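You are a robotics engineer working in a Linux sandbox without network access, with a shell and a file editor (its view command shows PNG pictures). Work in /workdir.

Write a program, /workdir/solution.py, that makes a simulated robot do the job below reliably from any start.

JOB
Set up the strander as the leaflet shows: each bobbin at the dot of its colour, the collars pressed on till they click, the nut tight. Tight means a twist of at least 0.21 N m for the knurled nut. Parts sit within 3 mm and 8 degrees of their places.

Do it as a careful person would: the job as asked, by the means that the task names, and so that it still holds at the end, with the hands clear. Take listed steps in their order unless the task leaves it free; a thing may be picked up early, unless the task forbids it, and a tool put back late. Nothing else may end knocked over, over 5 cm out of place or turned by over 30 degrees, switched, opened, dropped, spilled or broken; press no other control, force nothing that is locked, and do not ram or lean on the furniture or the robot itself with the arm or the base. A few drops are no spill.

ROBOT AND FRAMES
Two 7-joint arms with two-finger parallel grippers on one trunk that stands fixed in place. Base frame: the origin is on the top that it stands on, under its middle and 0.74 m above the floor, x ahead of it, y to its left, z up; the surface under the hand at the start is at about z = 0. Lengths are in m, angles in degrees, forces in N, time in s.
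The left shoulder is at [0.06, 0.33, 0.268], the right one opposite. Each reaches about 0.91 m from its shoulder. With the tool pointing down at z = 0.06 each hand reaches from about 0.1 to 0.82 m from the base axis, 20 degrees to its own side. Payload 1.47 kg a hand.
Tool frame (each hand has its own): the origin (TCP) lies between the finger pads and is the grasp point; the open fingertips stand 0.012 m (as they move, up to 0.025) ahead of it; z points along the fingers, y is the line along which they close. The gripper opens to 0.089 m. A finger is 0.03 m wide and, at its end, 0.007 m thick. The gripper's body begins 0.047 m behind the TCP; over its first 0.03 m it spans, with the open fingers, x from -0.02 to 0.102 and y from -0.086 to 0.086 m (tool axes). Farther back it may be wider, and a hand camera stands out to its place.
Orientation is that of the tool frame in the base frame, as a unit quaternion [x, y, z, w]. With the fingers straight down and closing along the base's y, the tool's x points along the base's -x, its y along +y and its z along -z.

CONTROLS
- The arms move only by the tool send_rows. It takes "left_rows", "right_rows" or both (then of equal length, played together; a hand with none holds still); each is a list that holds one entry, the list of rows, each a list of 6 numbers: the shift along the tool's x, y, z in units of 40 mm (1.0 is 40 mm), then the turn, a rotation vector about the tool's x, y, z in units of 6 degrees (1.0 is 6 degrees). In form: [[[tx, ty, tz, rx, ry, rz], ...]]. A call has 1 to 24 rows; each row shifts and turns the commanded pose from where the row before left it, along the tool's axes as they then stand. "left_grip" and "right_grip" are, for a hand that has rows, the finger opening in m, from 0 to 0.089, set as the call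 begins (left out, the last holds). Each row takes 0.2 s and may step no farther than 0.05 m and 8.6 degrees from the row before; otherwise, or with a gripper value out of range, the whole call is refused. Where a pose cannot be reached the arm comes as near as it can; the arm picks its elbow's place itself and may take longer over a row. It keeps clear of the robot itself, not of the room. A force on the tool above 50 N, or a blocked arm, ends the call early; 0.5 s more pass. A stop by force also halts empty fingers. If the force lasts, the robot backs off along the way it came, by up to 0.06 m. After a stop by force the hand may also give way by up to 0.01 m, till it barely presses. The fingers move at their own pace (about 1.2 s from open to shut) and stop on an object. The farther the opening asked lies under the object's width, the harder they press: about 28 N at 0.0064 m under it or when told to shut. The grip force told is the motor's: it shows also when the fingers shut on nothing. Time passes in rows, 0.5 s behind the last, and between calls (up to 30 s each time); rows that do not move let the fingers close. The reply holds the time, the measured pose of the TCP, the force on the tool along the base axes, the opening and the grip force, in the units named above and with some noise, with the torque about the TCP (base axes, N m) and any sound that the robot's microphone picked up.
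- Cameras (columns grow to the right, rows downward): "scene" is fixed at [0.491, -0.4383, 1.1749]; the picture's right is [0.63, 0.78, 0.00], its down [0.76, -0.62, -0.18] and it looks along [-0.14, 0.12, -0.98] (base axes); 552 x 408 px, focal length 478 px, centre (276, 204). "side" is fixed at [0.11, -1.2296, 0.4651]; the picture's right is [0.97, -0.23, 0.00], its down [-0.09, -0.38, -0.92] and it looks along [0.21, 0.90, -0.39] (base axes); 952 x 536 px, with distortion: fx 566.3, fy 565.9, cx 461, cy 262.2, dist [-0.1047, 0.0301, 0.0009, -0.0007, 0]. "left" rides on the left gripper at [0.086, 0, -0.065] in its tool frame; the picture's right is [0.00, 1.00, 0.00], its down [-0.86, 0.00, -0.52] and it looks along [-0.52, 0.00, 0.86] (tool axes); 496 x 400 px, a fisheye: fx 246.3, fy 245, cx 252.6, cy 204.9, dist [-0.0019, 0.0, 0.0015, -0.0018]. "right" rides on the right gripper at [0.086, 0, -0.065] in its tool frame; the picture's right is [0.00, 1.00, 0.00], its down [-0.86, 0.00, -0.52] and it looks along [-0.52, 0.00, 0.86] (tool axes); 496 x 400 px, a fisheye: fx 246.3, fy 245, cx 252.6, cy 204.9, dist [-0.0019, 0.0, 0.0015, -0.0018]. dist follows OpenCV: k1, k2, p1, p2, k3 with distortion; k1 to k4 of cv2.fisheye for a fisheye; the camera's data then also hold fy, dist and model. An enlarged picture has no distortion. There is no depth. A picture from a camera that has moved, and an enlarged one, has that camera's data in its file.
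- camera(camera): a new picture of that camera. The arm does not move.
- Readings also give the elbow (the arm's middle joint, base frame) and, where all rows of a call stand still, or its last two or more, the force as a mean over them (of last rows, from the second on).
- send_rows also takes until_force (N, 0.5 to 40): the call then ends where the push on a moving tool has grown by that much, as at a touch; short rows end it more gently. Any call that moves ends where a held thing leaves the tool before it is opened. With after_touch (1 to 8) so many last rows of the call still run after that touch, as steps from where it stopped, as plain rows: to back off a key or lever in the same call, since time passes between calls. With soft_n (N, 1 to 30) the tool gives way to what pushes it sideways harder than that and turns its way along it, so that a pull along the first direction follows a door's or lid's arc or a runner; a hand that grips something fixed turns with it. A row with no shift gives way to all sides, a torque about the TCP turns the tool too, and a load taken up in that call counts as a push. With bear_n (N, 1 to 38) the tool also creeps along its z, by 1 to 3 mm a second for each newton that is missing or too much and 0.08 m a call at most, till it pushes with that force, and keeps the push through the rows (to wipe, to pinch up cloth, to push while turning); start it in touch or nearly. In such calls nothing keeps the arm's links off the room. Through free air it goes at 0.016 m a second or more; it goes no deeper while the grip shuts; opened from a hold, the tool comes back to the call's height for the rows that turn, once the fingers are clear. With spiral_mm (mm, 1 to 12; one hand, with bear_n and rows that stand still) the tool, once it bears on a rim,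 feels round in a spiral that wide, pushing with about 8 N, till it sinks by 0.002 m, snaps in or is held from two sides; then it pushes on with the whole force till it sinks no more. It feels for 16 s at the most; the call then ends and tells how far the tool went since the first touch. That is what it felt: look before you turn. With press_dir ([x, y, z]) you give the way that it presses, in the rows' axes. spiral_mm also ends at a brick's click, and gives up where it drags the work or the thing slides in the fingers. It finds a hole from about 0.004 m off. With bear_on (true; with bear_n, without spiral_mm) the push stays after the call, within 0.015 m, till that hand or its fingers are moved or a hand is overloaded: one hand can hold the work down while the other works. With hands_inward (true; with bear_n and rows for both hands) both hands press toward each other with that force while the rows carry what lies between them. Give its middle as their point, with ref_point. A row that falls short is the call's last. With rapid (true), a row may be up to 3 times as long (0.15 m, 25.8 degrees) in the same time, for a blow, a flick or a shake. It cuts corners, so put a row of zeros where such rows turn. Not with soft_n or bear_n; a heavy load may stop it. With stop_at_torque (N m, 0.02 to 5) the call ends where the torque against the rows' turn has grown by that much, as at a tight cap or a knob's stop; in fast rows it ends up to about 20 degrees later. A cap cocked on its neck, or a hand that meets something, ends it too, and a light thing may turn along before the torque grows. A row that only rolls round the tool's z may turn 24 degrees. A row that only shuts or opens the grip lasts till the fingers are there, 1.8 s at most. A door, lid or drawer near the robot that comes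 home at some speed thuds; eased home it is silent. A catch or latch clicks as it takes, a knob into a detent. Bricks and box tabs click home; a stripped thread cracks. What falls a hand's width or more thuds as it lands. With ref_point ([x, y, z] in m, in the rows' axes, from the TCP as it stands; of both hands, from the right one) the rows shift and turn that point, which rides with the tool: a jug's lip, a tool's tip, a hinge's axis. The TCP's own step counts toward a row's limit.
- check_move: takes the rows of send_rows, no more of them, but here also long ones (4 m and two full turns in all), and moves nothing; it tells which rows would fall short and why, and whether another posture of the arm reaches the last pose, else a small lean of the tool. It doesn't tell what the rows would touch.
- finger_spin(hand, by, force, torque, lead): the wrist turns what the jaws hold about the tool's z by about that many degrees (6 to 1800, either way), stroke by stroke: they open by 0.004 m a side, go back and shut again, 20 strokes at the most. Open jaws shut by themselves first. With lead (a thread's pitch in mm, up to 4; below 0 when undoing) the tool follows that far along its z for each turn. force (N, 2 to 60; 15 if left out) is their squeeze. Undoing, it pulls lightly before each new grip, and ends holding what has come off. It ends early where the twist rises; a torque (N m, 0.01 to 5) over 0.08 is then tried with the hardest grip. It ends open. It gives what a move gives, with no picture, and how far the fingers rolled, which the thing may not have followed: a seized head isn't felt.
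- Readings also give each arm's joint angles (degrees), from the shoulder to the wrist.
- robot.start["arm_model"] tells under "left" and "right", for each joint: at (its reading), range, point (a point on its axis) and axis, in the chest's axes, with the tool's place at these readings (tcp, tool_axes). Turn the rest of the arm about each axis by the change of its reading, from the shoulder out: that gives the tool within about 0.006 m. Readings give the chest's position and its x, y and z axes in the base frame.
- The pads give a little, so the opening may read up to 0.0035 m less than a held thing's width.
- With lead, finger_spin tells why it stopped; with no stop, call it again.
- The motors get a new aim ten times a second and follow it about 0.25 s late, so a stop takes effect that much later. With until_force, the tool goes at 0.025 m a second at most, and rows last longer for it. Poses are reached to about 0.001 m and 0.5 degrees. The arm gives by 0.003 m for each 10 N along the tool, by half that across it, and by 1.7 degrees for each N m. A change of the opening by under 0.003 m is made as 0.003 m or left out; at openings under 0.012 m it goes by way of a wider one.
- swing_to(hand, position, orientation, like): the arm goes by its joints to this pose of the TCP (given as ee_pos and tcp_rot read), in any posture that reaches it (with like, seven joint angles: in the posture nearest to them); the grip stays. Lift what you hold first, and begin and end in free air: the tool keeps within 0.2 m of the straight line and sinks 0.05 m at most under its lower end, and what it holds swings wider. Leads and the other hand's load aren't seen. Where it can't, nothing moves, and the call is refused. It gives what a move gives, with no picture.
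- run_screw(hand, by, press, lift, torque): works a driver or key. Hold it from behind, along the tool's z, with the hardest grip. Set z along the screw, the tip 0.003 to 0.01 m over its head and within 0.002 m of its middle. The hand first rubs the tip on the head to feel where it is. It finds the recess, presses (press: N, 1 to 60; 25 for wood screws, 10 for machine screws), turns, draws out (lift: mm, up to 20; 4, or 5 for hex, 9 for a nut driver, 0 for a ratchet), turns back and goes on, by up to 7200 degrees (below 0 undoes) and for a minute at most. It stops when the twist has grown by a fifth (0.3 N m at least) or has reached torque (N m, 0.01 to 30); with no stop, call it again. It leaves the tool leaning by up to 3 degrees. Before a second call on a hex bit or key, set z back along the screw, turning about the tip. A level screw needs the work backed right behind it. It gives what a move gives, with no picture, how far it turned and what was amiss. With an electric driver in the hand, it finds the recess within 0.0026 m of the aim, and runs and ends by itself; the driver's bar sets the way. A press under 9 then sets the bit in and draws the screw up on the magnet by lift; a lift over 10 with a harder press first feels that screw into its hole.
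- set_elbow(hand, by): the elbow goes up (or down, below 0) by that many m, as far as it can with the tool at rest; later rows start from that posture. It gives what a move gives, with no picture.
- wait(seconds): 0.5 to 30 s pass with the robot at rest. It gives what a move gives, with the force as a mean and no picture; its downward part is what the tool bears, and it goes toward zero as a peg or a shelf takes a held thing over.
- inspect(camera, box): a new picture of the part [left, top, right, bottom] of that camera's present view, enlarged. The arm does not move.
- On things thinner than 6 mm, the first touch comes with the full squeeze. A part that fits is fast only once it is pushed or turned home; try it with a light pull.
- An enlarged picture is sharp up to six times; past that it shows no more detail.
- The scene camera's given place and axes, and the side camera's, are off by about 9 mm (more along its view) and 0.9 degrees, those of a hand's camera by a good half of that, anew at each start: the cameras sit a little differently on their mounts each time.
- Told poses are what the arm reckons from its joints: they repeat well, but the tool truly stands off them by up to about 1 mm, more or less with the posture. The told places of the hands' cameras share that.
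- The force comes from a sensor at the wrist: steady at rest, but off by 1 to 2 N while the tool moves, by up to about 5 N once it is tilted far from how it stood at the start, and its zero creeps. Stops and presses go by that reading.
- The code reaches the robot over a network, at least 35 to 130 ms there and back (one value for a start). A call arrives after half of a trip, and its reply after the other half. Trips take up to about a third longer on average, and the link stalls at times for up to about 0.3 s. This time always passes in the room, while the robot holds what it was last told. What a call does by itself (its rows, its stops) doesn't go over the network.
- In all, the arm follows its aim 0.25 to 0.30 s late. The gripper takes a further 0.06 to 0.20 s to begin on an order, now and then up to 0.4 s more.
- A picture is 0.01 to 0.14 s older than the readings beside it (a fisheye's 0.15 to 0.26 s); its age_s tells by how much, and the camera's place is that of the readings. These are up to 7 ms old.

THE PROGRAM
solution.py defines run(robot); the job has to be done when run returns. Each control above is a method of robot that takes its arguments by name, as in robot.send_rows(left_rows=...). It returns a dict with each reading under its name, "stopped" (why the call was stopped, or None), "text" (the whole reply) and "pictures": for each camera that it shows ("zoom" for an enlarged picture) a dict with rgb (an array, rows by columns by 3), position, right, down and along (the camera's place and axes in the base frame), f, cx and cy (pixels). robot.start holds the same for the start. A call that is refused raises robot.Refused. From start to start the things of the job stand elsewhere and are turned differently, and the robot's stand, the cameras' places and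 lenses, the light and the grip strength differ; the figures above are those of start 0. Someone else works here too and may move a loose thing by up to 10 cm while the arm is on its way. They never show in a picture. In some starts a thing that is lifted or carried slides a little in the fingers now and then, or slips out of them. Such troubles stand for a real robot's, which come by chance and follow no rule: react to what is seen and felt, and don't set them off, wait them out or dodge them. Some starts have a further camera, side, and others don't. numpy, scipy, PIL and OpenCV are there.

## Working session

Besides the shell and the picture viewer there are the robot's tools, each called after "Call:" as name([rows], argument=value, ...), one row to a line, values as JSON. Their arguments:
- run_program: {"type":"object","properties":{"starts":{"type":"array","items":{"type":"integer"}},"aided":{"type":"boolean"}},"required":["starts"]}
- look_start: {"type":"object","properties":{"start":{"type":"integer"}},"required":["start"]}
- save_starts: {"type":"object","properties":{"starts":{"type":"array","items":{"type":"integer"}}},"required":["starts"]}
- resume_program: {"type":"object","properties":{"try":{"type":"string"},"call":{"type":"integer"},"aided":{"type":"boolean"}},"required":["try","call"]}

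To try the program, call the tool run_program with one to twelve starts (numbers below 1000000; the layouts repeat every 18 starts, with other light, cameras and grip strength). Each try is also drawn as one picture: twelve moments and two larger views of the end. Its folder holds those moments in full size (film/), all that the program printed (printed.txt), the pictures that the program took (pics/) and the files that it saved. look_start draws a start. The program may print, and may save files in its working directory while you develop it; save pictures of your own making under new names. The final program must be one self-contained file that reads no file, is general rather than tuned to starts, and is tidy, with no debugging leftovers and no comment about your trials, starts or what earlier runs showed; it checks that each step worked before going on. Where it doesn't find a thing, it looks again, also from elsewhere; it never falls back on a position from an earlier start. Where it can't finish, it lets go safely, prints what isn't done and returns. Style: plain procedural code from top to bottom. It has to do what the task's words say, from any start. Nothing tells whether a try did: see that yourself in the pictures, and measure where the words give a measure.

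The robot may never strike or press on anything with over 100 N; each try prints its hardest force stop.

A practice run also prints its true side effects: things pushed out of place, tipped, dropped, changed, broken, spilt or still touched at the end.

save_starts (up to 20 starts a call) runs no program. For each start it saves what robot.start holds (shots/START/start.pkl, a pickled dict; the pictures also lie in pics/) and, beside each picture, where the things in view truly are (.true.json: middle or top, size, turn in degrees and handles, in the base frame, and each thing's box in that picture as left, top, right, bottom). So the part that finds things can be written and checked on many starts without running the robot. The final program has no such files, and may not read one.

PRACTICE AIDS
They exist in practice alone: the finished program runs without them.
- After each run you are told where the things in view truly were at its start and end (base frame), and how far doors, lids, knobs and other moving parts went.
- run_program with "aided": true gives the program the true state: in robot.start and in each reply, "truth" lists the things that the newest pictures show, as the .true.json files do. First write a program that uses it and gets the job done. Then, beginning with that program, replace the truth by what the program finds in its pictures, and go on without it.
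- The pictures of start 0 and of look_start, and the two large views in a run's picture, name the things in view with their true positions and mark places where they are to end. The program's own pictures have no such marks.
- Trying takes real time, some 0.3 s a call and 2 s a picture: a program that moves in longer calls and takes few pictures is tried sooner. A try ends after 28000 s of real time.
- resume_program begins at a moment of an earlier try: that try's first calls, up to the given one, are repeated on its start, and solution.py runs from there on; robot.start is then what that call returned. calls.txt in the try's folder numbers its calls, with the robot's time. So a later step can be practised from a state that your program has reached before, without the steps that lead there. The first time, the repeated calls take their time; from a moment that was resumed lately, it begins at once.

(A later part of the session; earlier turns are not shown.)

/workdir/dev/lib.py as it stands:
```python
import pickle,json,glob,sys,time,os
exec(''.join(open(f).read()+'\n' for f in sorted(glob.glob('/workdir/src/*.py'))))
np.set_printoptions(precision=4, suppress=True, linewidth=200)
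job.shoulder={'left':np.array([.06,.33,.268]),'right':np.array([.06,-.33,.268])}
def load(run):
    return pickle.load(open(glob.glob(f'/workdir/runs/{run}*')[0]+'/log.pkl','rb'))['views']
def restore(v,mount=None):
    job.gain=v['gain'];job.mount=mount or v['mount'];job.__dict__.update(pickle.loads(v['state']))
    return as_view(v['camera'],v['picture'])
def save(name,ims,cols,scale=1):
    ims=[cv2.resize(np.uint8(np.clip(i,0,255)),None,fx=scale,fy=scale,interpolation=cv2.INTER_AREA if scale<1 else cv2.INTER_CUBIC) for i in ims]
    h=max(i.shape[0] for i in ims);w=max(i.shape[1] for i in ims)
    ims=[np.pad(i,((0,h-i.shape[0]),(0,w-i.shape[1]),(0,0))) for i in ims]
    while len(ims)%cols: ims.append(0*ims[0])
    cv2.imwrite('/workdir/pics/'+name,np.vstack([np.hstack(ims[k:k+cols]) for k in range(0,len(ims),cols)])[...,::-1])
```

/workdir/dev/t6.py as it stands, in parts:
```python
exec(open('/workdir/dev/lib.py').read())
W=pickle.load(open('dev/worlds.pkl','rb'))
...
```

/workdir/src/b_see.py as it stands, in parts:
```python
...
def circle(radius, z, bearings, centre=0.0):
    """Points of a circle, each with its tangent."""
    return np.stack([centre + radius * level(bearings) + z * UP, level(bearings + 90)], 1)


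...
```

Call:
run_program(starts=[7], aided=true)

```text
start 7: the program ran to its end; ended at 688 s after 468 calls; force stops 0; side effects: sc collar5 is still touched; picture: runs/013_start7/film.png
truly, at the start (base frame, m): red core bobbin middle [0.545, 0.342, 0.025], turned 169.0 degrees; blue core bobbin middle [0.107, 0.153, 0.025], turned -117.0 degrees; yellow core bobbin middle [0.27, 0.258, 0.025], turned 171.0 degrees; green core bobbin middle [0.389, 0.383, 0.025], turned 171.0 degrees; brown core bobbin middle [0.284, 0.371, 0.025], turned 104.0 degrees; white core bobbin middle [0.378, 0.251, 0.025], turned 94.0 degrees; lay plate middle [0.53, -0.253, 0.009], turned -78.0 degrees; die bridge middle [0.141, -0.13, 0.008], turned 81.0 degrees; closing die middle [0.301, -0.456, 0.011], turned -52.0 degrees; locking collar middle [0.252, -0.147, 0.008], turned -126.0 degrees; locking collar middle [0.307, -0.199, 0.008], turned 143.0 degrees; locking collar middle [0.258, -0.316, 0.008], turned -171.0 degrees; locking collar middle [0.306, -0.138, 0.008], turned -180.0 degrees; locking collar middle [0.257, -0.237, 0.008], turned -162.0 degrees; locking collar middle [0.397, -0.235, 0.008], turned 105.0 degrees; knurled nut middle [0.498, -0.371, 0.011], turned 46.0 degrees
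truly, at the end (base frame, m): red core bobbin middle [0.237, 0.05, 0.065], turned -41.0 degrees; blue core bobbin middle [0.281, -0.026, 0.065], turned -148.0 degrees; yellow core bobbin middle [0.368, -0.026, 0.065], turned 169.0 degrees; green core bobbin middle [0.414, 0.05, 0.065], turned 168.0 degrees; brown core bobbin middle [0.37, 0.126, 0.065], turned 88.0 degrees; white core bobbin middle [0.28, 0.126, 0.065], turned -85.0 degrees; lay plate middle [0.53, -0.253, 0.009], turned -78.0 degrees; die bridge middle [0.141, -0.13, 0.008], turned 81.0 degrees; closing die middle [0.301, -0.456, 0.011], turned -52.0 degrees; locking collar middle [0.252, -0.147, 0.008], turned -126.0 degrees; locking collar middle [0.307, -0.199, 0.008], turned 143.0 degrees; locking collar middle [0.258, -0.316, 0.008], turned -171.0 degrees; locking collar middle [0.306, -0.138, 0.008], turned -180.0 degrees; locking collar middle [0.257, -0.237, 0.008], turned -162.0 degrees; locking collar middle [0.151, 0.098, 0.075], turned 89.0 degrees; knurled nut middle [0.498, -0.371, 0.011], turned 46.0 degrees
Setback: the left hand was stopped in row 2 (left hand): the held thing left the tool; the commanded pose is now the measured one
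Setback: the collar sits askew in the fingers
Traceback (most recent call last):
  File "solution.py", line 1308, in run
    mount(seat)
    ~~~~~^^^^^^
  File "solution.py", line 1356, in g
    r = f(*a, **k)
  File "solution.py", line 1253, in mount
    set_down(goal)
    ~~~~~~~~^^^^^^
  File "solution.py", line 1193, in set_down
    check_grip()
    ~~~~~~~~~~^^
  File "solution.py", line 1356, in g
    r = f(*a, **k)
  File "solution.py", line 1140, in check_grip
    raise Setback(f"the {name_of(part)} sits askew in the fingers")
<run_path>.Setback: the collar sits askew in the fingers

During handling of the above exception, another exception occurred:

Traceback (most recent call last):
  File "solution.py", line 1384, in run
    _run(robot)
    ~~~~^^^^^^^
  File "solution.py", line 1311, in run
    recover()
    ~~~~~~~^^
  File "solution.py", line 1356, in g
    r = f(*a, **k)
  File "solution.py", line 1274, in recover
    set_down(spot)
    ~~~~~~~~^^^^^^
  File "solution.py", line 1193, in set_down
    check_grip()
    ~~~~~~~~~~^^
  File "solution.py", line 1356, in g
    r = f(*a, **k)
  File "solution.py", line 1140, in check_grip
    raise Setback(f"the {name_of(part)} sits askew in the fingers")
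<run_path>.Setback: the collar sits askew in the fingers

real 518 s, robot 688 s
```

```bash
cd /workdir && cat > dev/tr.sh <<'EOF'
#!/bin/bash
# tr.sh run [from] [to] [all]: trace without plain moves
f=$(ls -d /workdir/runs/$1*)/trace.txt
awk -v a=${2:-0} -v b=${3:-1e9} '$1>=a && $1<=b' $f | { if [ "$4" = all ]; then cat; else grep -vE "^ *[0-9.]+ +(send_ [lr] [0-9]+ +\[[^']*$|set_e|park|dots_in|picture)"; fi; } | sed -E "s/  +/ /g; s/np.float64//g; s/array//g; s/\[ /[/g; s/ \]/]/g; s/, /,/g; s/the force on the tool changed by as much.*/TOUCH/; s/stopped in row/row/" | cut -c1-${W:-210}
EOF
chmod +x dev/tr.sh; dev/tr.sh 013 | grep -v "until_force\|_grip'" | head -70
```

```text
 64.6 calibrate ('left',([0.325 ,0.0499,0.]),(89.93278161544535),([0.,0.,0.]),([-0.471 ,2.2043,10.6437]),([0.1057,0.1713,0.269]),32)
 134.3 calibrate ('right',([0.325 ,0.0499,0.]),(89.93278161544535),([0. ,-0.0004,0.]),([0.0928,1.2744,1.1916]),([-0.397 ,0.3905,0.1183]),63)
 134.3 plan ('red bobbin',([0.544 ,0.3402,0.]),'left','cost 1.9',([60.,-10.]),'to',([0.2375,0.05 ,0.04]))
 167.2 look_at (([0.544 ,0.3402,0.]),15)
 167.2 plan ('red bobbin',([0.5452,0.3421,0.]),'left','cost 1.9',([60.,-10.]),'to',([0.2375,0.05 ,0.04]))
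 174.3 measure ('red bobbin',([0.4,-0.3,0.]),(0.0),0.98)
 181.6 take ('red bobbin',([0.0024,0.0044,0.0421,59.8869,-9.8808]))
 194.8 check_grip (([0.09,-0.27,-0.11,-0.61,0.]),1.0)
 207.9 lower -0.1 mm
 211.7 measure ('red bobbin',([-0.3,0.1,0.2]),(150.0),0.97)
 211.7 mount ==== DONE red bobbin
 218.9 look_at (([0.4447,-0.2002,0.]),14)
 228.2 look_at (([0.4453,0.2998,0.]),14)
 240.8 look_at (([0.1747,-0.1999,0.]),14)
 253.8 look_at (([0.1753,0.3001,0.]),15)
 253.8 plan ('blue bobbin',([0.1078,0.1546,0.]),'right','cost 0.7',([75.,0.]),'to',([0.2812,-0.0258,0.04]))
 282.2 look_at (([0.1078,0.1546,0.]),15)
 282.2 plan ('blue bobbin',([0.1067,0.1536,0.]),'right','cost 0.7',([75.,0.]),'to',([0.2812,-0.0258,0.04]))
 284.4 NOT IN REACH right [0.1067 0.1536 0.0404 75. 0.] 4 right hand would fall short: row 2,3 (row 2: the arm would meet the other arm; short by 0.01 m and 0.0 degrees; another posture of the arm reaches the l
 284.4 NOT IN REACH right [0.1067 0.1536 0.0404 60. 0.] 6 right hand would fall short: row 3 (row 3: the arm would meet the other arm; short by 0.024 m and 5.0 degrees; another posture of the arm reaches the la
 288.3 measure ('blue bobbin',([0.5,-1. ,0.]),(0.0),0.98)
 295.7 take ('blue bobbin',([-0.0003,-0.0003,0.0412,45.0283,0.2555]))
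 301.0 check_grip (([0.48,0.64,-0.52,-0.8 ,0.]),1.0)
 311.4 lower 0.3 mm
 315.1 measure ('blue bobbin',([0.9,-0. ,0.3]),(330.0),0.97)
 315.1 mount ==== DONE blue bobbin
 315.1 plan ('yellow bobbin',([0.2698,0.2581,0.]),'right','cost 0.7',([90.,0.]),'to',([0.3687,-0.0259,0.04]))
 323.5 look_at (([0.2698,0.2581,0.]),14)
 323.5 plan ('yellow bobbin',([0.27 ,0.2586,0.]),'right','cost 0.7',([90.,0.]),'to',([0.3687,-0.0259,0.04]))
 328.6 measure ('yellow bobbin',([0.5,-0.5,0.]),(0.0),1.0)
 337.7 take ('yellow bobbin',([-0.0003,-0.0004,0.0413,89.9991,0.2431]))
 345.4 check_grip (([0.07,0.07,0.09,-0.48,0.]),1.0)
 356.9 lower 7.2 mm
 364.5 send_ r 3 {'bear_n': 10,'press_dir': [-0.01,-0.001,1.0],'spiral_mm': 3} [0.369 -0.0281 0.0873 89.6799 1.8631] F [0.5,0.6,-1.7] w 0.0508 J [32,5,12,137,1,37,-46] ['the right tool went since the first touc
 365.7 lower 5.9 mm
 382.9 send_ r 3 {'bear_n': 10,'press_dir': [-0.034,0.006,0.999],'spiral_mm': 3} [0.3688 -0.0277 0.0877 88.1538 3.4761] F [2.1,-1.2,-2.5] w 0.0512 J [31,5,13,138,3,36,-47] ['the right tool went since the first 
 384.1 lower 4.5 mm
 386.4 check_grip (([1.08,0.06,4.89,-3.17,0.]),0.98)
 394.7 lower 29.5 mm
 414.3 send_ r 3 {'bear_n': 10,'press_dir': [-0.066,-0.001,0.998],'spiral_mm': 3} [0.3686 -0.0281 0.085 88.6283 5.4278] F [6.7,-4.2,8.7] w 0.0512 J [30,4,14,139,5,33,-50] ['the right tool went since the first t
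 415.6 lower -0.9 mm
 419.1 measure ('yellow bobbin',([-0.2,0.3,0.6]),(0.0),0.97)
 419.1 mount ==== DONE yellow bobbin
 419.1 plan ('green bobbin',([0.3883,0.3811,0.]),'left','cost 0.0',([15.,0.]),'to',([0.4125,0.0498,0.04]))
 445.2 look_at (([0.3883,0.3811,0.]),13)
 445.2 plan ('green bobbin',([0.3897,0.3835,0.]),'left','cost 0.0',([15.,0.]),'to',([0.4125,0.0498,0.04]))
 450.0 measure ('green bobbin',([-0.3,-0.6,0.]),(0.0),1.0)
 457.2 take ('green bobbin',([0.0005,0.0003,0.0417,14.9315,0.1974]))
 464.3 check_grip (([-0.33,0.04,0.91,-0.41,0.]),1.0)
 475.6 lower 0.1 mm
 478.8 measure ('green bobbin',([1.6,0.3,0.5]),(0.0),0.92)
 478.8 mount ==== DONE green bobbin
 478.8 plan ('brown bobbin',([0.2848,0.3691,0.]),'left','cost 0.7',([15.,0.]),'to',([0.3688,0.1256,0.04]))
 487.7 look_at (([0.2848,0.3691,0.]),12)
 487.7 plan ('brown bobbin',([0.2854,0.3718,0.]),'left','cost 0.7',([15.,0.]),'to',([0.3688,0.1256,0.04]))
 492.6 measure ('brown bobbin',([-0.8,-0.6,0.]),(0.0),0.99)
 500.1 send_ l 2 [0.2835 0.3711 0.1057 15.1741 -0.2272] F [-0.5,0.3,0.3] w 0.0432 J [-7,-42,-5,173,-4,49,8] ['row 2 (left hand): the held thing left the tool; the commanded pose is now the measured one']
 500.1 SETBACK in take the left hand was row 2 (left hand): the held thing left the tool; the commanded pose is now the measured one
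 500.1 SETBACK in mount the left hand was row 2 (left hand): the held thing left the tool; the commanded pose is now the measured one
 500.9 recover 
 500.9 plan ('white bobbin',([0.3778,0.2521,0.]),'left','cost 1.1',([60.,0.]),'to',([0.2813,0.1257,0.04]))
 507.6 look_at (([0.3778,0.2521,0.]),12)
 507.6 plan ('white bobbin',([0.3779,0.2516,0.]),'left','cost 1.2',([90.,0.]),'to',([0.2813,0.1257,0.04]))
 514.5 measure ('white bobbin',([0.3,0. ,0.]),(0.0),1.0)
 522.0 take ('white bobbin',([0. ,0.0063,0.0409,90. ,0.1621]))
 531.7 check_grip (([-0.31,-0.1 ,0.16,-0.29,0.]),1.0)
 541.0 lower 11.1 mm
 558.8 send_ l 3 {'bear_n': 10,'press_dir': [-0.004,-0.001,1.0],'spiral_mm': 3} [0.281 0.1199 0.0802 269.6651 1.7038] F [-0.7,3.4,7.2] w 0.0512 J [36,-16,7,162,7,34,-53] ['the left tool went since the first tou
 559.9 lower -0.4 mm
 563.4 measure ('white bobbin',([-1. ,0.2,0.7]),(180.0),0.99)
```

```bash
cd /workdir && W=330 dev/tr.sh 013 345 366 all | cut -c1-400; W=260 dev/tr.sh 013 531 560 all;  W=200 dev/tr.sh 013 600 700 | tail -14; cat > dev/ov.py <<'EOF'
# ov.py run idx... : close-ups with fitted outlines
exec(open('/workdir/dev/lib.py').read())
V=load(sys.argv[1]);ims=[];sel=sys.argv[2:]
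idx=[i for i,v in enumerate(V) if sel[0] in v['by']][int(sel[1]) if len(sel)>1 else 0:int(sel[2]) if len(sel)>2 else None] if not sel[0].lstrip('-').isdigit() else [int(a) for a in sel]
for i in idx:
    v=V[i];im=np.ascontiguousarray(np.uint8(np.clip(restore(v).image,0,255)))
    for p in v.get('overlay',[]): cv2.circle(im,tuple(np.int32(np.clip(p,-999,999)*8)),9,(0,255,255),-1,cv2.LINE_AA,3)
    cv2.putText(im,f"{i} {[b for b in v['by'] if b not in ('g','call','close_up','part_close_up')][-1]}",(4,20),0,.7,(255,0,255),2);ims.append(im)
save('m.png',ims,int(os.environ.get('C',4)),float(os.environ.get('S',.6)))
EOF
python3 dev/ov.py 013 -7 -6 -5 -4 -3 -2 -1 -8
```

```text
 345.4 picture 30 inspect right
 345.4 check_grip (([0.07,0.07,0.09,-0.48,0.]),1.0)
 346.4 send_ r 1 [0.3685 -0.0269 0.1674 89.8367 0.5676] F [0.0,0.1,-2.0] w 0.0508 J [33,-3,11,131,1,51,-46] 
 347.2 send_ r 1 [0.3677 -0.0269 0.1527 89.9988 0.5673] F [0.1,0.3,-2.0] w 0.0508 J [33,-2,11,132,1,49,-46] 
 348.1 send_ r 1 [0.3687 -0.0265 0.1506 90.0007 1.0535] F [-0.2,0.3,-1.9] w 0.0508 J [33,-2,11,132,2,48,-47] 
 348.9 send_ r 1 [0.3686 -0.0265 0.1515 89.9996 0.5673] F [0.2,0.3,-2.0] w 0.0508 J [33,-2,11,132,1,49,-46] 
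 354.4 send_ r 24 {'until_force': 5} [0.369 -0.0264 0.1035 89.9991 0.6483] F [0.4,-0.1,-1.8] w 0.0508 J [33,4,12,135,-1,41,-45] 
 356.9 send_ r 14 {'until_force': 5} [0.3686 -0.0263 0.0886 89.9996 0.5673] F [0.0,-0.4,-2.1] w 0.0508 J [33,6,11,136,-1,38,-45] ["row 10 (right hand): TOUCH
 356.9 lower 7.2 mm
 364.5 send_ r 3 {'bear_n': 10,'press_dir': [-0.01,-0.001,1.0],'spiral_mm': 3} [0.369 -0.0281 0.0873 89.6799 1.8631] F [0.5,0.6,-1.7] w 0.0508 J [32,5,12,137,1,37,-46] ['the right tool went since the first touch: [-0.0001,-0.0018,-0.0004]','row 3 (right hand): it sank and bears again,or is held from two sides; the commanded pose
 365.7 send_ r 6 {'until_force': 5} [0.3691 -0.0281 0.0873 89.6814 1.9439] F [0.2,0.1,-2.1] w 0.0508 J [32,6,12,137,1,37,-46] ["row 3 (right hand): TOUCH
 365.7 lower 5.9 mm
 531.7 picture 41 inspect left
 531.7 check_grip (([-0.31,-0.1 ,0.16,-0.29,0.]),1.0)
 532.7 send_ l 1 [0.2815 0.1182 0.1661 -89.9192 0.2429] F [-0.4,0.3,-1.4] w 0.0516 J [36,-29,8,154,5,54,-50] 
 533.5 send_ l 1 [0.2814 0.119 0.1507 -89.9192 0.2429] F [-0.4,0.5,-1.6] w 0.0516 J [36,-27,8,156,5,51,-50] 
 539.0 send_ l 24 {'until_force': 5} [0.2813 0.1187 0.1028 -89.8381 0.1619] F [-1.1,3.1,-0.5] w 0.0516 J [36,-20,8,160,5,40,-50] 
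 541.0 send_ l 14 {'until_force': 5} [0.2811 0.1188 0.0922 -89.9192 0.2429] F [-0.7,1.2,-1.8] w 0.0516 J [36,-18,9,160,5,38,-50] ["row 7 (left hand): TOUCH
 541.0 lower 11.1 mm
 558.8 send_ l 3 {'bear_n': 10,'press_dir': [-0.004,-0.001,1.0],'spiral_mm': 3} [0.281 0.1199 0.0802 269.6651 1.7038] F [-0.7,3.4,7.2] w 0.0512 J [36,-16,7,162,7,34,-53] ['the left tool went since the first touch: [-0.0003,0.001,-0.0007]']
 559.9 send_ l 3 {'until_force': 5} [0.2808 0.1204 0.0807 269.0169 1.7079] F [0.7,0.0,-1.3] w 0.0512 J [36,-17,7,162,7,34,-53] ["row 3 (left hand): TOUCH
 559.9 lower -0.4 mm
 660.3 check_grip (([-4.61,0.03,0.94,-3.76,0.]),0.49)
 667.7 send_ l 12 {'until_force': 5} [0.2841 0.1212 0.1219 -60.4845 4.6959] F [0.0,0.9,1.1] w 0.0232 J [31,-27,12,162,11,40,-26] ["row 12 (left hand): TOUCH
 667.7 lower -0.7 mm
 668.9 send_ l 3 {'bear_n': 10,'press_dir': [-0.082,-0.005,0.997]} [0.2843 0.121 0.1218 -60.4164 4.6754] F [-1.2,5.3,9.8] w 0.0236 J [31,-27,12,162,11,40,-26] 
 670.1 send_ l 3 {'bear_n': 18,'press_dir': [-0.082,-0.001,0.997]} [0.2845 0.1207 0.1212 -60.474 4.6795] F [-5.0,7.5,17.9] w 0.0232 J [31,-26,12,162,11,40,-26] 
 671.3 send_ l 3 {'bear_n': 26,'press_dir': [-0.082,-0.001,0.997]} [0.2849 0.1197 0.1191 -60.4778 4.9927] F [-6.0,6.7,21.7] w 0.0236 J [31,-26,12,162,11,39,-26] 
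 672.5 send_ l 3 {'bear_n': 33,'press_dir': [-0.087,-0.002,0.996]} [0.286 0.1185 0.1165 -60.4164 4.6754] F [-8.6,6.1,32.8] w 0.0232 J [31,-25,13,162,11,39,-26] 
 675.3 SETBACK in check_grip the collar sits askew in the fingers
 675.3 SETBACK in mount the collar sits askew in the fingers
 681.6 check_grip (([5.78,-0.02,-9.46,1.43,0.]),0.41)
 685.6 send_ l 6 {'until_force': 5} [0.1506 0.0993 0.0262 -60.3099 3.895] F [-0.2,0.8,0.9] w 0.0232 J [54,-17,22,176,18,16,-3] ["row 3 (left hand): TOUCH
 685.6 lower 4.2 mm
 687.6 SETBACK in check_grip the collar sits askew in the fingers
 687.6 SETBACK in recover the collar sits askew in the fingers
```

View /workdir/pics/m.png

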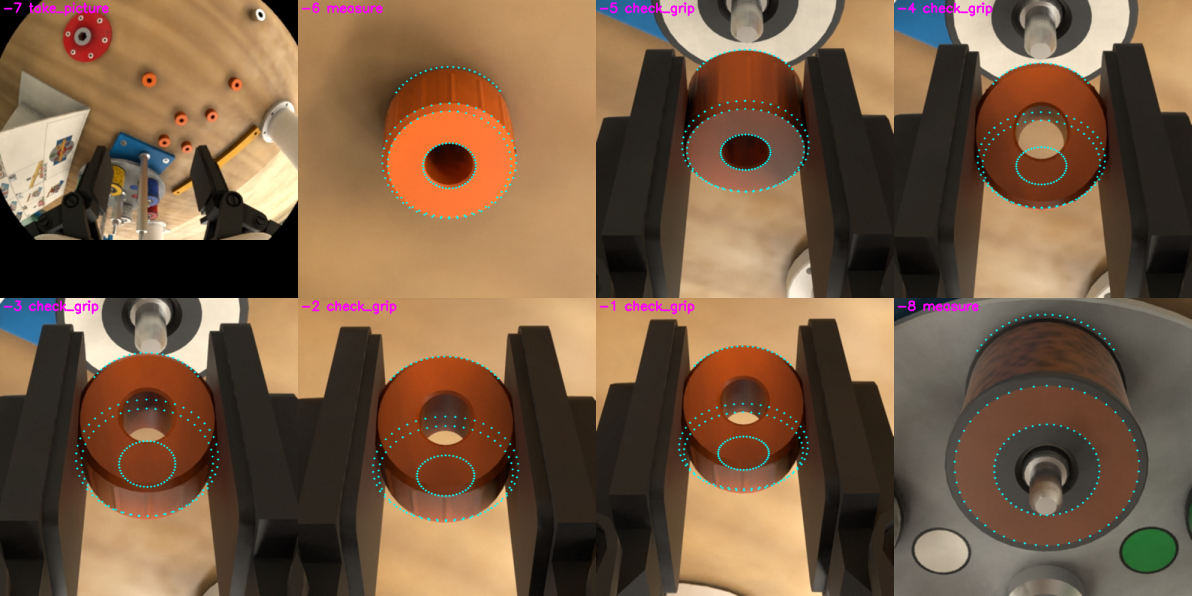

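```bash
cd /workdir; wc -l src/*.py dev/*; cat src/a_head.py src/b_see.py
```

```text
     141 src/a_head.py
     172 src/b_see.py
     225 src/c_room.py
     262 src/d_plan.py
     121 src/e_learn.py
     391 src/f_work.py
      40 dev/ba0.py
      53 dev/ba1.py
      43 dev/base0.py
      42 dev/base1.py
       8 dev/build.sh
      45 dev/col.py
    1989 dev/cols.pkl
       2 dev/dbg.sh
      71 dev/hooks.py
      89 dev/lay.pkl
      30 dev/lay.py
      15 dev/lib.py
       5 dev/m2.py
      26 dev/m3.py
      22 dev/m4.py
      37 dev/m5.py
      22 dev/meas.py
      24 dev/mkworld.py
      10 dev/mont.py
       9 dev/ov.py
      24 dev/plot_lay.py
       1 dev/str.pkl
      31 dev/t1.py
      12 dev/t2.py
      16 dev/t3.py
      20 dev/t4.py
       6 dev/t5.py
      33 dev/t6.py
       9 dev/t7.py
       9 dev/t8.py
      23 dev/t9.py
       4 dev/tr.sh
  278608 dev/worlds.pkl
       1 dev/x0.npy
      20 dev/z_reach.py
      14 dev/z_survey.py
  282725 total
"""Set up the strander: bobbins, collars, lay plate, knurled nut, die bridge, closing die.

The hand cameras are calibrated on the strander's dots. Parts are found by colour and measured by
their outlines, on the bench, in the fingers and on their seats. Grasps and paths are chosen on a
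height map of the bench.

Lengths are in m, angles in degrees. A stance is [x, y, z, heading, lean] of the tool: heading is
the bearing of its camera side, lean tips the fingers toward that side. A frame is (origin, axes).
"""
import contextlib
import copy
import itertools
from types import SimpleNamespace

import cv2
import numpy as np
from scipy.optimize import least_squares, linear_sum_assignment
from scipy.spatial.transform import Rotation

HANDS = ("left", "right")
UP = np.array([0.0, 0.0, 1.0])
STILL = [0.0] * 6

# The arms
UPPER_ARM, FOREARM, WRIST_OFFSET, TOOL_LENGTH = 0.2977, 0.351, 0.076, 0.247
SHORTEST_SPAN, LONGEST_SPAN, WIDEST_TWIST = 0.11, 0.643, 155
CAMERA_AT = np.array([0.086, 0.0, -0.065])
CARRY_Z, PARK_Z, BULGES = 0.062, 0.36, (0, -0.05, 0.05, -0.1, 0.1, -0.2, 0.2)
LEANS, STEEPEST_SEATING, RELAY_PRICE = (-42, -30, -20, -10, 0, 10, 20, 30, 42, 55), 20, 4

# Views of the dots, as the wrist's twist, distance, slant from the tool's axis and shift sideways
CALIBRATION_VIEWS = ((0, 0.36, 15, 0), (70, 0.24, 0, 0.09), (140, 0.2, 25, 0), (60, 0.33, 35, -0.08),
                     (-60, 0.3, 32, 0.08), (-135, 0.2, 22, 0), (-60, 0.24, 0, -0.09))

# The height maps
MAP_STEP, MAP_CELLS, MARGINS = 0.002, 1200, (0.002, 0.006, 0.02)

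# The strander and the leaflet
DISC_RADIUS, DISC_Z, DOT_RING, SPINDLE_RING, POST_OFFSET = 0.12, 0.038, 0.046, 0.0875, 0.138
BOARD_WIDTH, BOARD_RUN, BOARD_RISE, BOARD_FOOT = 0.42, 0.149, 0.26, 0.185
THREAD_PITCH_MM, THREAD_TRAVEL, NUT_TORQUE = 1.25, 0.0075, 0.32

# The parts. width: between the pads; tips: fingertips over the part's foot; entry and seat: the
# foot's height where it meets the strander and where it rests; rims: (radius, height) of the
# circles seen from above; skirt: the same for the circle at the foot.
KINDS = {
    "bobbin": SimpleNamespace(radius=0.026, height=0.050, width=0.052, tips=0.018, entry=0.105, seat=0.040,
                              symmetry=24, rims=[(0.0133, 0.05), (0.0233, 0.05)], skirt=(0.026, 0.0)),
    "collar": SimpleNamespace(radius=0.012, height=0.016, width=0.024, tips=0.004, entry=0.105, seat=0.091,
                              symmetry=24, rims=[(0.0047, 0.016), (0.011, 0.016), (0.012, 0.015)], skirt=(0.012, 0.0)),
    "plate": SimpleNamespace(radius=0.046, height=0.018, width=0.029, tips=0.008, entry=0.163, seat=0.125,
                             symmetry=6, rims=[(0.015, 0.018), (0.046, 0.005)], skirt=(0.046, 0.0)),
    "nut": SimpleNamespace(radius=0.014, height=0.021, width=0.028, tips=0.007, entry=0.163, seat=0.1505,
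                           symmetry=24, rims=[(0.0046, 0.021), (0.0131, 0.021), (0.014, 0.02)], skirt=(0.012, 0.0)),
    "bridge": SimpleNamespace(radius=0.021, height=0.015, width=0.024, tips=0.003, entry=0.207, seat=0.185,
                              symmetry=2, rims=[(0.01235, 0.015)], skirt=(0.021, 0.0)),
    "die": SimpleNamespace(radius=0.012, height=0.021, width=0.024, tips=0.011, entry=0.200, seat=0.192,
                           symmetry=24, rims=[(0.0059, 0.0205), (0.0107, 0.021), (0.012, 0.0195)], skirt=(0.012, 0.0)),
}
BRIDGE_HALF_LENGTH, EYELET_RING = 0.15, 0.036

# Colours in a picture that is balanced on the bench's wood
COLOURS = {
    "wood": (160, 120, 75), "black": (52, 49, 44), "grey": (147, 133, 116), "paper": (228, 212, 188),
    "base": (30, 95, 135), "collar": (211, 102, 44), "plate": (163, 37, 33), "nut": (142, 107, 43),
    "bridge": (219, 154, 35), "red": (178, 51, 47), "blue": (58, 82, 143), "yellow": (228, 173, 40),
    "green": (62, 134, 69), "brown": (114, 72, 51), "white": (232, 215, 191),
}
BOBBIN_COLOURS = ("red", "blue", "yellow", "green", "brown", "white")

job = SimpleNamespace()


class Setback(Exception):
    """A step did not work out."""


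# ---------------------------------------------------------------- geometry

def wrap(angle, period=360):
    return (angle + period / 2) % period - period / 2


def bearing(vector):
    return np.degrees(np.arctan2(vector[..., 1], vector[..., 0]))


def level(angle):
    """Level unit vectors at these bearings."""
    angle = np.radians(angle)
    return np.stack([np.cos(angle), np.sin(angle), np.zeros_like(angle)], -1)


def yawed(angle):
    """Upright axes whose x has this bearing."""
    x = level(angle)
    return np.stack([x, np.cross(UP, x), np.broadcast_to(UP, x.shape)], -1)


def tool_axes(heading, lean):
    ahead, lean = level(heading), np.radians(lean)[..., None]
    x = ahead * np.cos(lean) + UP * np.sin(lean)
    z = ahead * np.sin(lean) - UP * np.cos(lean)
    return np.stack([x, np.cross(z, x), z], -1)


def frame_of(stance):
    return stance[..., :3], tool_axes(stance[..., 3], stance[..., 4])


def stance_of(frame):
    position, axes = frame
    lean = np.degrees(np.arctan2(axes[2, 0], -axes[2, 2]))
    return np.r_[position, bearing(axes[:, 1]) + 90, lean]


def placed(points, frame):
    """Points given in a frame, or in each of many, in the base frame."""
    origin, axes = frame
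    return origin[..., None, :] + points @ np.swapaxes(axes, -1, -2)


def length(vectors):
    return np.linalg.norm(vectors, axis=-1)


def square_to(axis, vector):
    """The unit vector along the part of a vector that is square to a unit axis."""
    vector = vector - axis * (axis * vector).sum(-1, keepdims=True)
    return vector / length(vector)[..., None]


def apart(a, b):
    """Level distance."""
    return length(np.asarray(a)[..., :2] - np.asarray(b)[..., :2])


def grid(*ranges):
    return np.stack(np.meshgrid(*ranges, indexing="ij"), -1).reshape(-1, len(ranges)).astype(float)


# ---------------------------------------------------------------- pictures

def as_view(camera, picture):
    """A picture with its colours balanced and its camera's place corrected."""
    u, _, vt = np.linalg.svd(np.column_stack([picture["right"], picture["down"], picture["along"]]))
    view = SimpleNamespace(
        camera=camera, told=(np.asarray(picture["position"], float), u @ vt),
        focal=np.array([picture["f"], picture.get("fy", picture["f"])]),
        centre=np.array([picture["cx"], picture["cy"]]),
        fisheye=picture["dist"] if picture.get("model") == "fisheye" else None,
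        image=np.asarray(picture["rgb"], np.float32) * job.gain.get(camera, np.float32(1)))
    return mounted(view, job.mount.get(camera, np.zeros(6)))


def mounted(view, mount):
    position, axes = view.told
    view.position = position + axes @ mount[:3]
    view.axes = axes @ Rotation.from_rotvec(mount[3:]).as_matrix()
    return view


def project(view, points):
    rays = (points - view.position) @ view.axes
    if view.fisheye is None:
        scale = 1 / np.maximum(rays[..., 2], 1e-4)
    else:
        off_axis = np.hypot(rays[..., 0], rays[..., 1]) + 1e-9
        angle = np.arctan2(off_axis, rays[..., 2])
        bent = angle * np.polyval([*view.fisheye[::-1], 1], np.minimum(angle, 1.3) ** 2)
        scale = bent / off_axis
    return view.centre + view.focal * rays[..., :2] * scale[..., None]


def sample(image, pixels):
    pixels = pixels.astype(np.float32)
    return cv2.remap(image, pixels[..., 0], pixels[..., 1], cv2.INTER_LINEAR, borderMode=cv2.BORDER_REPLICATE)


def in_sight(view, points, pixels):
    """Which points lie in the picture and, for a hand camera, clear of its fingers and rim."""
    rows, columns = view.image.shape[:2]
    inside = (pixels > 1).all(-1) & (pixels < (columns - 2, rows - 2)).all(-1)
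    if view.camera in HANDS:
        rays = (points - view.position) @ view.axes
        inside &= (rays[..., 1] < 0.13 * rays[..., 2]) & (rays[..., 2] > 0.55 * length(rays))
    return inside


def flatten(view, centre, z, half, step):
    """The level plane at this height as the view shows it: image, points and what is in sight."""
    ticks = np.arange(-half, half + step / 2, step)
    points = np.stack(np.broadcast_arrays(centre[0] + ticks, centre[1] + ticks[:, None], z), -1)
    pixels = project(view, points)
    return sample(view.image, pixels), points, in_sight(view, points, pixels)


def tint(colours):
    """Colours as a point of the colour wheel, which glare leaves alone, and the white that is in them."""
    red, green, blue = np.moveaxis(np.asarray(colours, np.float32), -1, 0)
    return np.stack([red - (green + blue) / 2, 0.866 * (green - blue), np.minimum(np.minimum(red, green), blue)], -1)


def lightness(tints):
    return np.hypot(tints[..., 0], tints[..., 1]) + tints[..., 2]


def likeness(tints, colour, slack=1.0):
    """From 0 to 1, how much each pixel looks like this colour."""
    x, y, white = tint(COLOURS[colour])
    strength = np.hypot(x, y)
    paler = (strength - (tints[..., 0] * x + tints[..., 1] * y) / strength) / (6 + 0.2 * strength)
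    off_hue = (tints[..., 1] * x - tints[..., 0] * y) / strength / (3.5 + 0.025 * strength)
    return np.exp(-0.5 * (paler ** 2 + off_hue ** 2 + ((tints[..., 2] - white - 15) / 55) ** 2) / slack ** 2)


def zone_mean(values, zone):
    return cv2.filter2D(values.astype(np.float32), -1, (zone / zone.sum()).astype(np.float32))


def ring(inner, outer, step):
    ticks = np.arange(-np.ceil(outer / step), np.ceil(outer / step) + 1) * step
    radius = np.hypot(ticks, ticks[:, None])
    return (radius >= inner) & (radius <= outer)


def balance(camera, picture):
    """The gain that gives the bench its usual colour in this camera."""
    image, _, seen = flatten(as_view(camera, picture), (0.3, picture["position"][1] / 2), 0.0, 0.4, 0.008)
    red, green, blue = np.moveaxis(image, -1, 0)
    wood = seen & (red > 1.15 * green) & (green > 1.22 * blue) & (red > 40)
    if wood.sum() < 50:
        raise Setback(f"the {camera} camera does not see the bench")
    return np.float32(COLOURS["wood"] / np.median(image[wood], 0))


def best_guess(score, start, spread, rounds=12):
    """Maximise score(guesses, progress) by drawing guesses ever closer round the best ones."""
    random = np.random.default_rng(0)
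    mean, shape = np.array(start, float), np.diag(np.square(spread))
    count = 60 + 12 * np.count_nonzero(spread) ** 2
    for progress in np.linspace(0, 1, rounds):
        guesses = random.multivariate_normal(mean, shape, count * (4 if progress == 0 else 1))
        guesses[0] = mean
        best = guesses[np.argsort(-score(guesses, progress))[:count // 10]]
        mean = best.mean(0)
        shape = 1.3 * np.cov(best.T) + 0.08 * shape
    return mean


def circle(radius, z, bearings, centre=0.0):
    """Points of a circle, each with its tangent."""
    return np.stack([centre + radius * level(bearings) + z * UP, level(bearings + 90)], 1)


def segment(start, end, count):
    points = np.linspace(start, end, count)
    return np.stack([points, np.broadcast_to((points[-1] - points[0]) / length(points[-1] - points[0]), points.shape)], 1)


def outline(kind, toward):
    """The edges of an upright part that a camera at this bearing in the part's frame sees."""
    shape, around = KINDS[kind], np.arange(0, 360, 7.5)
    edges = [circle(radius, z, around) for radius, z in shape.rims]
    if kind == "bridge":
        flanks = np.r_[np.arange(45, 136, 7.5), np.arange(225, 316, 7.5)]
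        edges.append(circle(shape.radius, shape.height, flanks))
        for end, side in itertools.product((-1, 1), (-0.012, 0.012)):
            edges.append(segment((0.022 * end, side, shape.height), (0.14 * end, side, shape.height), 24))
    else:
        edges.append(circle(*shape.skirt, toward + np.arange(-55, 56, 5)))
    if kind == "plate":
        edges += [circle(0.0043, 0.006, around[::4], EYELET_RING * level(angle)) for angle in range(0, 360, 60)]
    return np.concatenate(edges)


def fit_outline(view, edges, frames_for, start, spread, pull=0.0):
    """The parameters that lay these edges on the picture's, and the share of edges that was found.

    frames_for turns rows of parameters into frames; pull draws the parameters toward start.
    """
    points, tangents = edges[:, 0], edges[:, 1]
    first = frames_for(np.array([start], float))
    pixels = project(view, placed(points, first))[0]
    shown = (pixels > 3).all(-1) & (pixels < np.array(view.image.shape[1::-1]) - 4).all(-1)
    if shown.sum() < 12:
        return np.array(start, float), 0.0
    points, tangents = points[shown], tangents[shown]
    per_metre = view.focal[0] / length(placed(points, first)[0].mean(0) - view.position)
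    coarsest = max(1.0, 0.3 * spread[0] * per_metre)

    def contrast(guesses, blur):
        frames = frames_for(guesses)
        on_edge = project(view, placed(points, frames))
        along = project(view, placed(points + 1e-4 * tangents, frames)) - on_edge
        across = along[..., ::-1] * (1, -1) * (blur / length(along))[..., None]
        image = cv2.GaussianBlur(view.image, (0, 0), blur)
        return length(sample(image, on_edge + across) - sample(image, on_edge - across))

    def score(guesses, progress):
        blur = coarsest ** max(0.0, 1 - 1.4 * progress)
        drift = (((guesses - start) / np.maximum(spread, 1e-6)) ** 2).sum(1)
        return np.log1p(contrast(guesses, blur) / 8).mean(1) - pull * drift

    best = best_guess(score, start, spread)
    return best, float((contrast(best[None], 1.0) > 7).mean())


def upright_frames(guesses):
    """Frames for rows of [x, y, z, yaw]."""
    return guesses[:, :3], yawed(guesses[:, 3])
```

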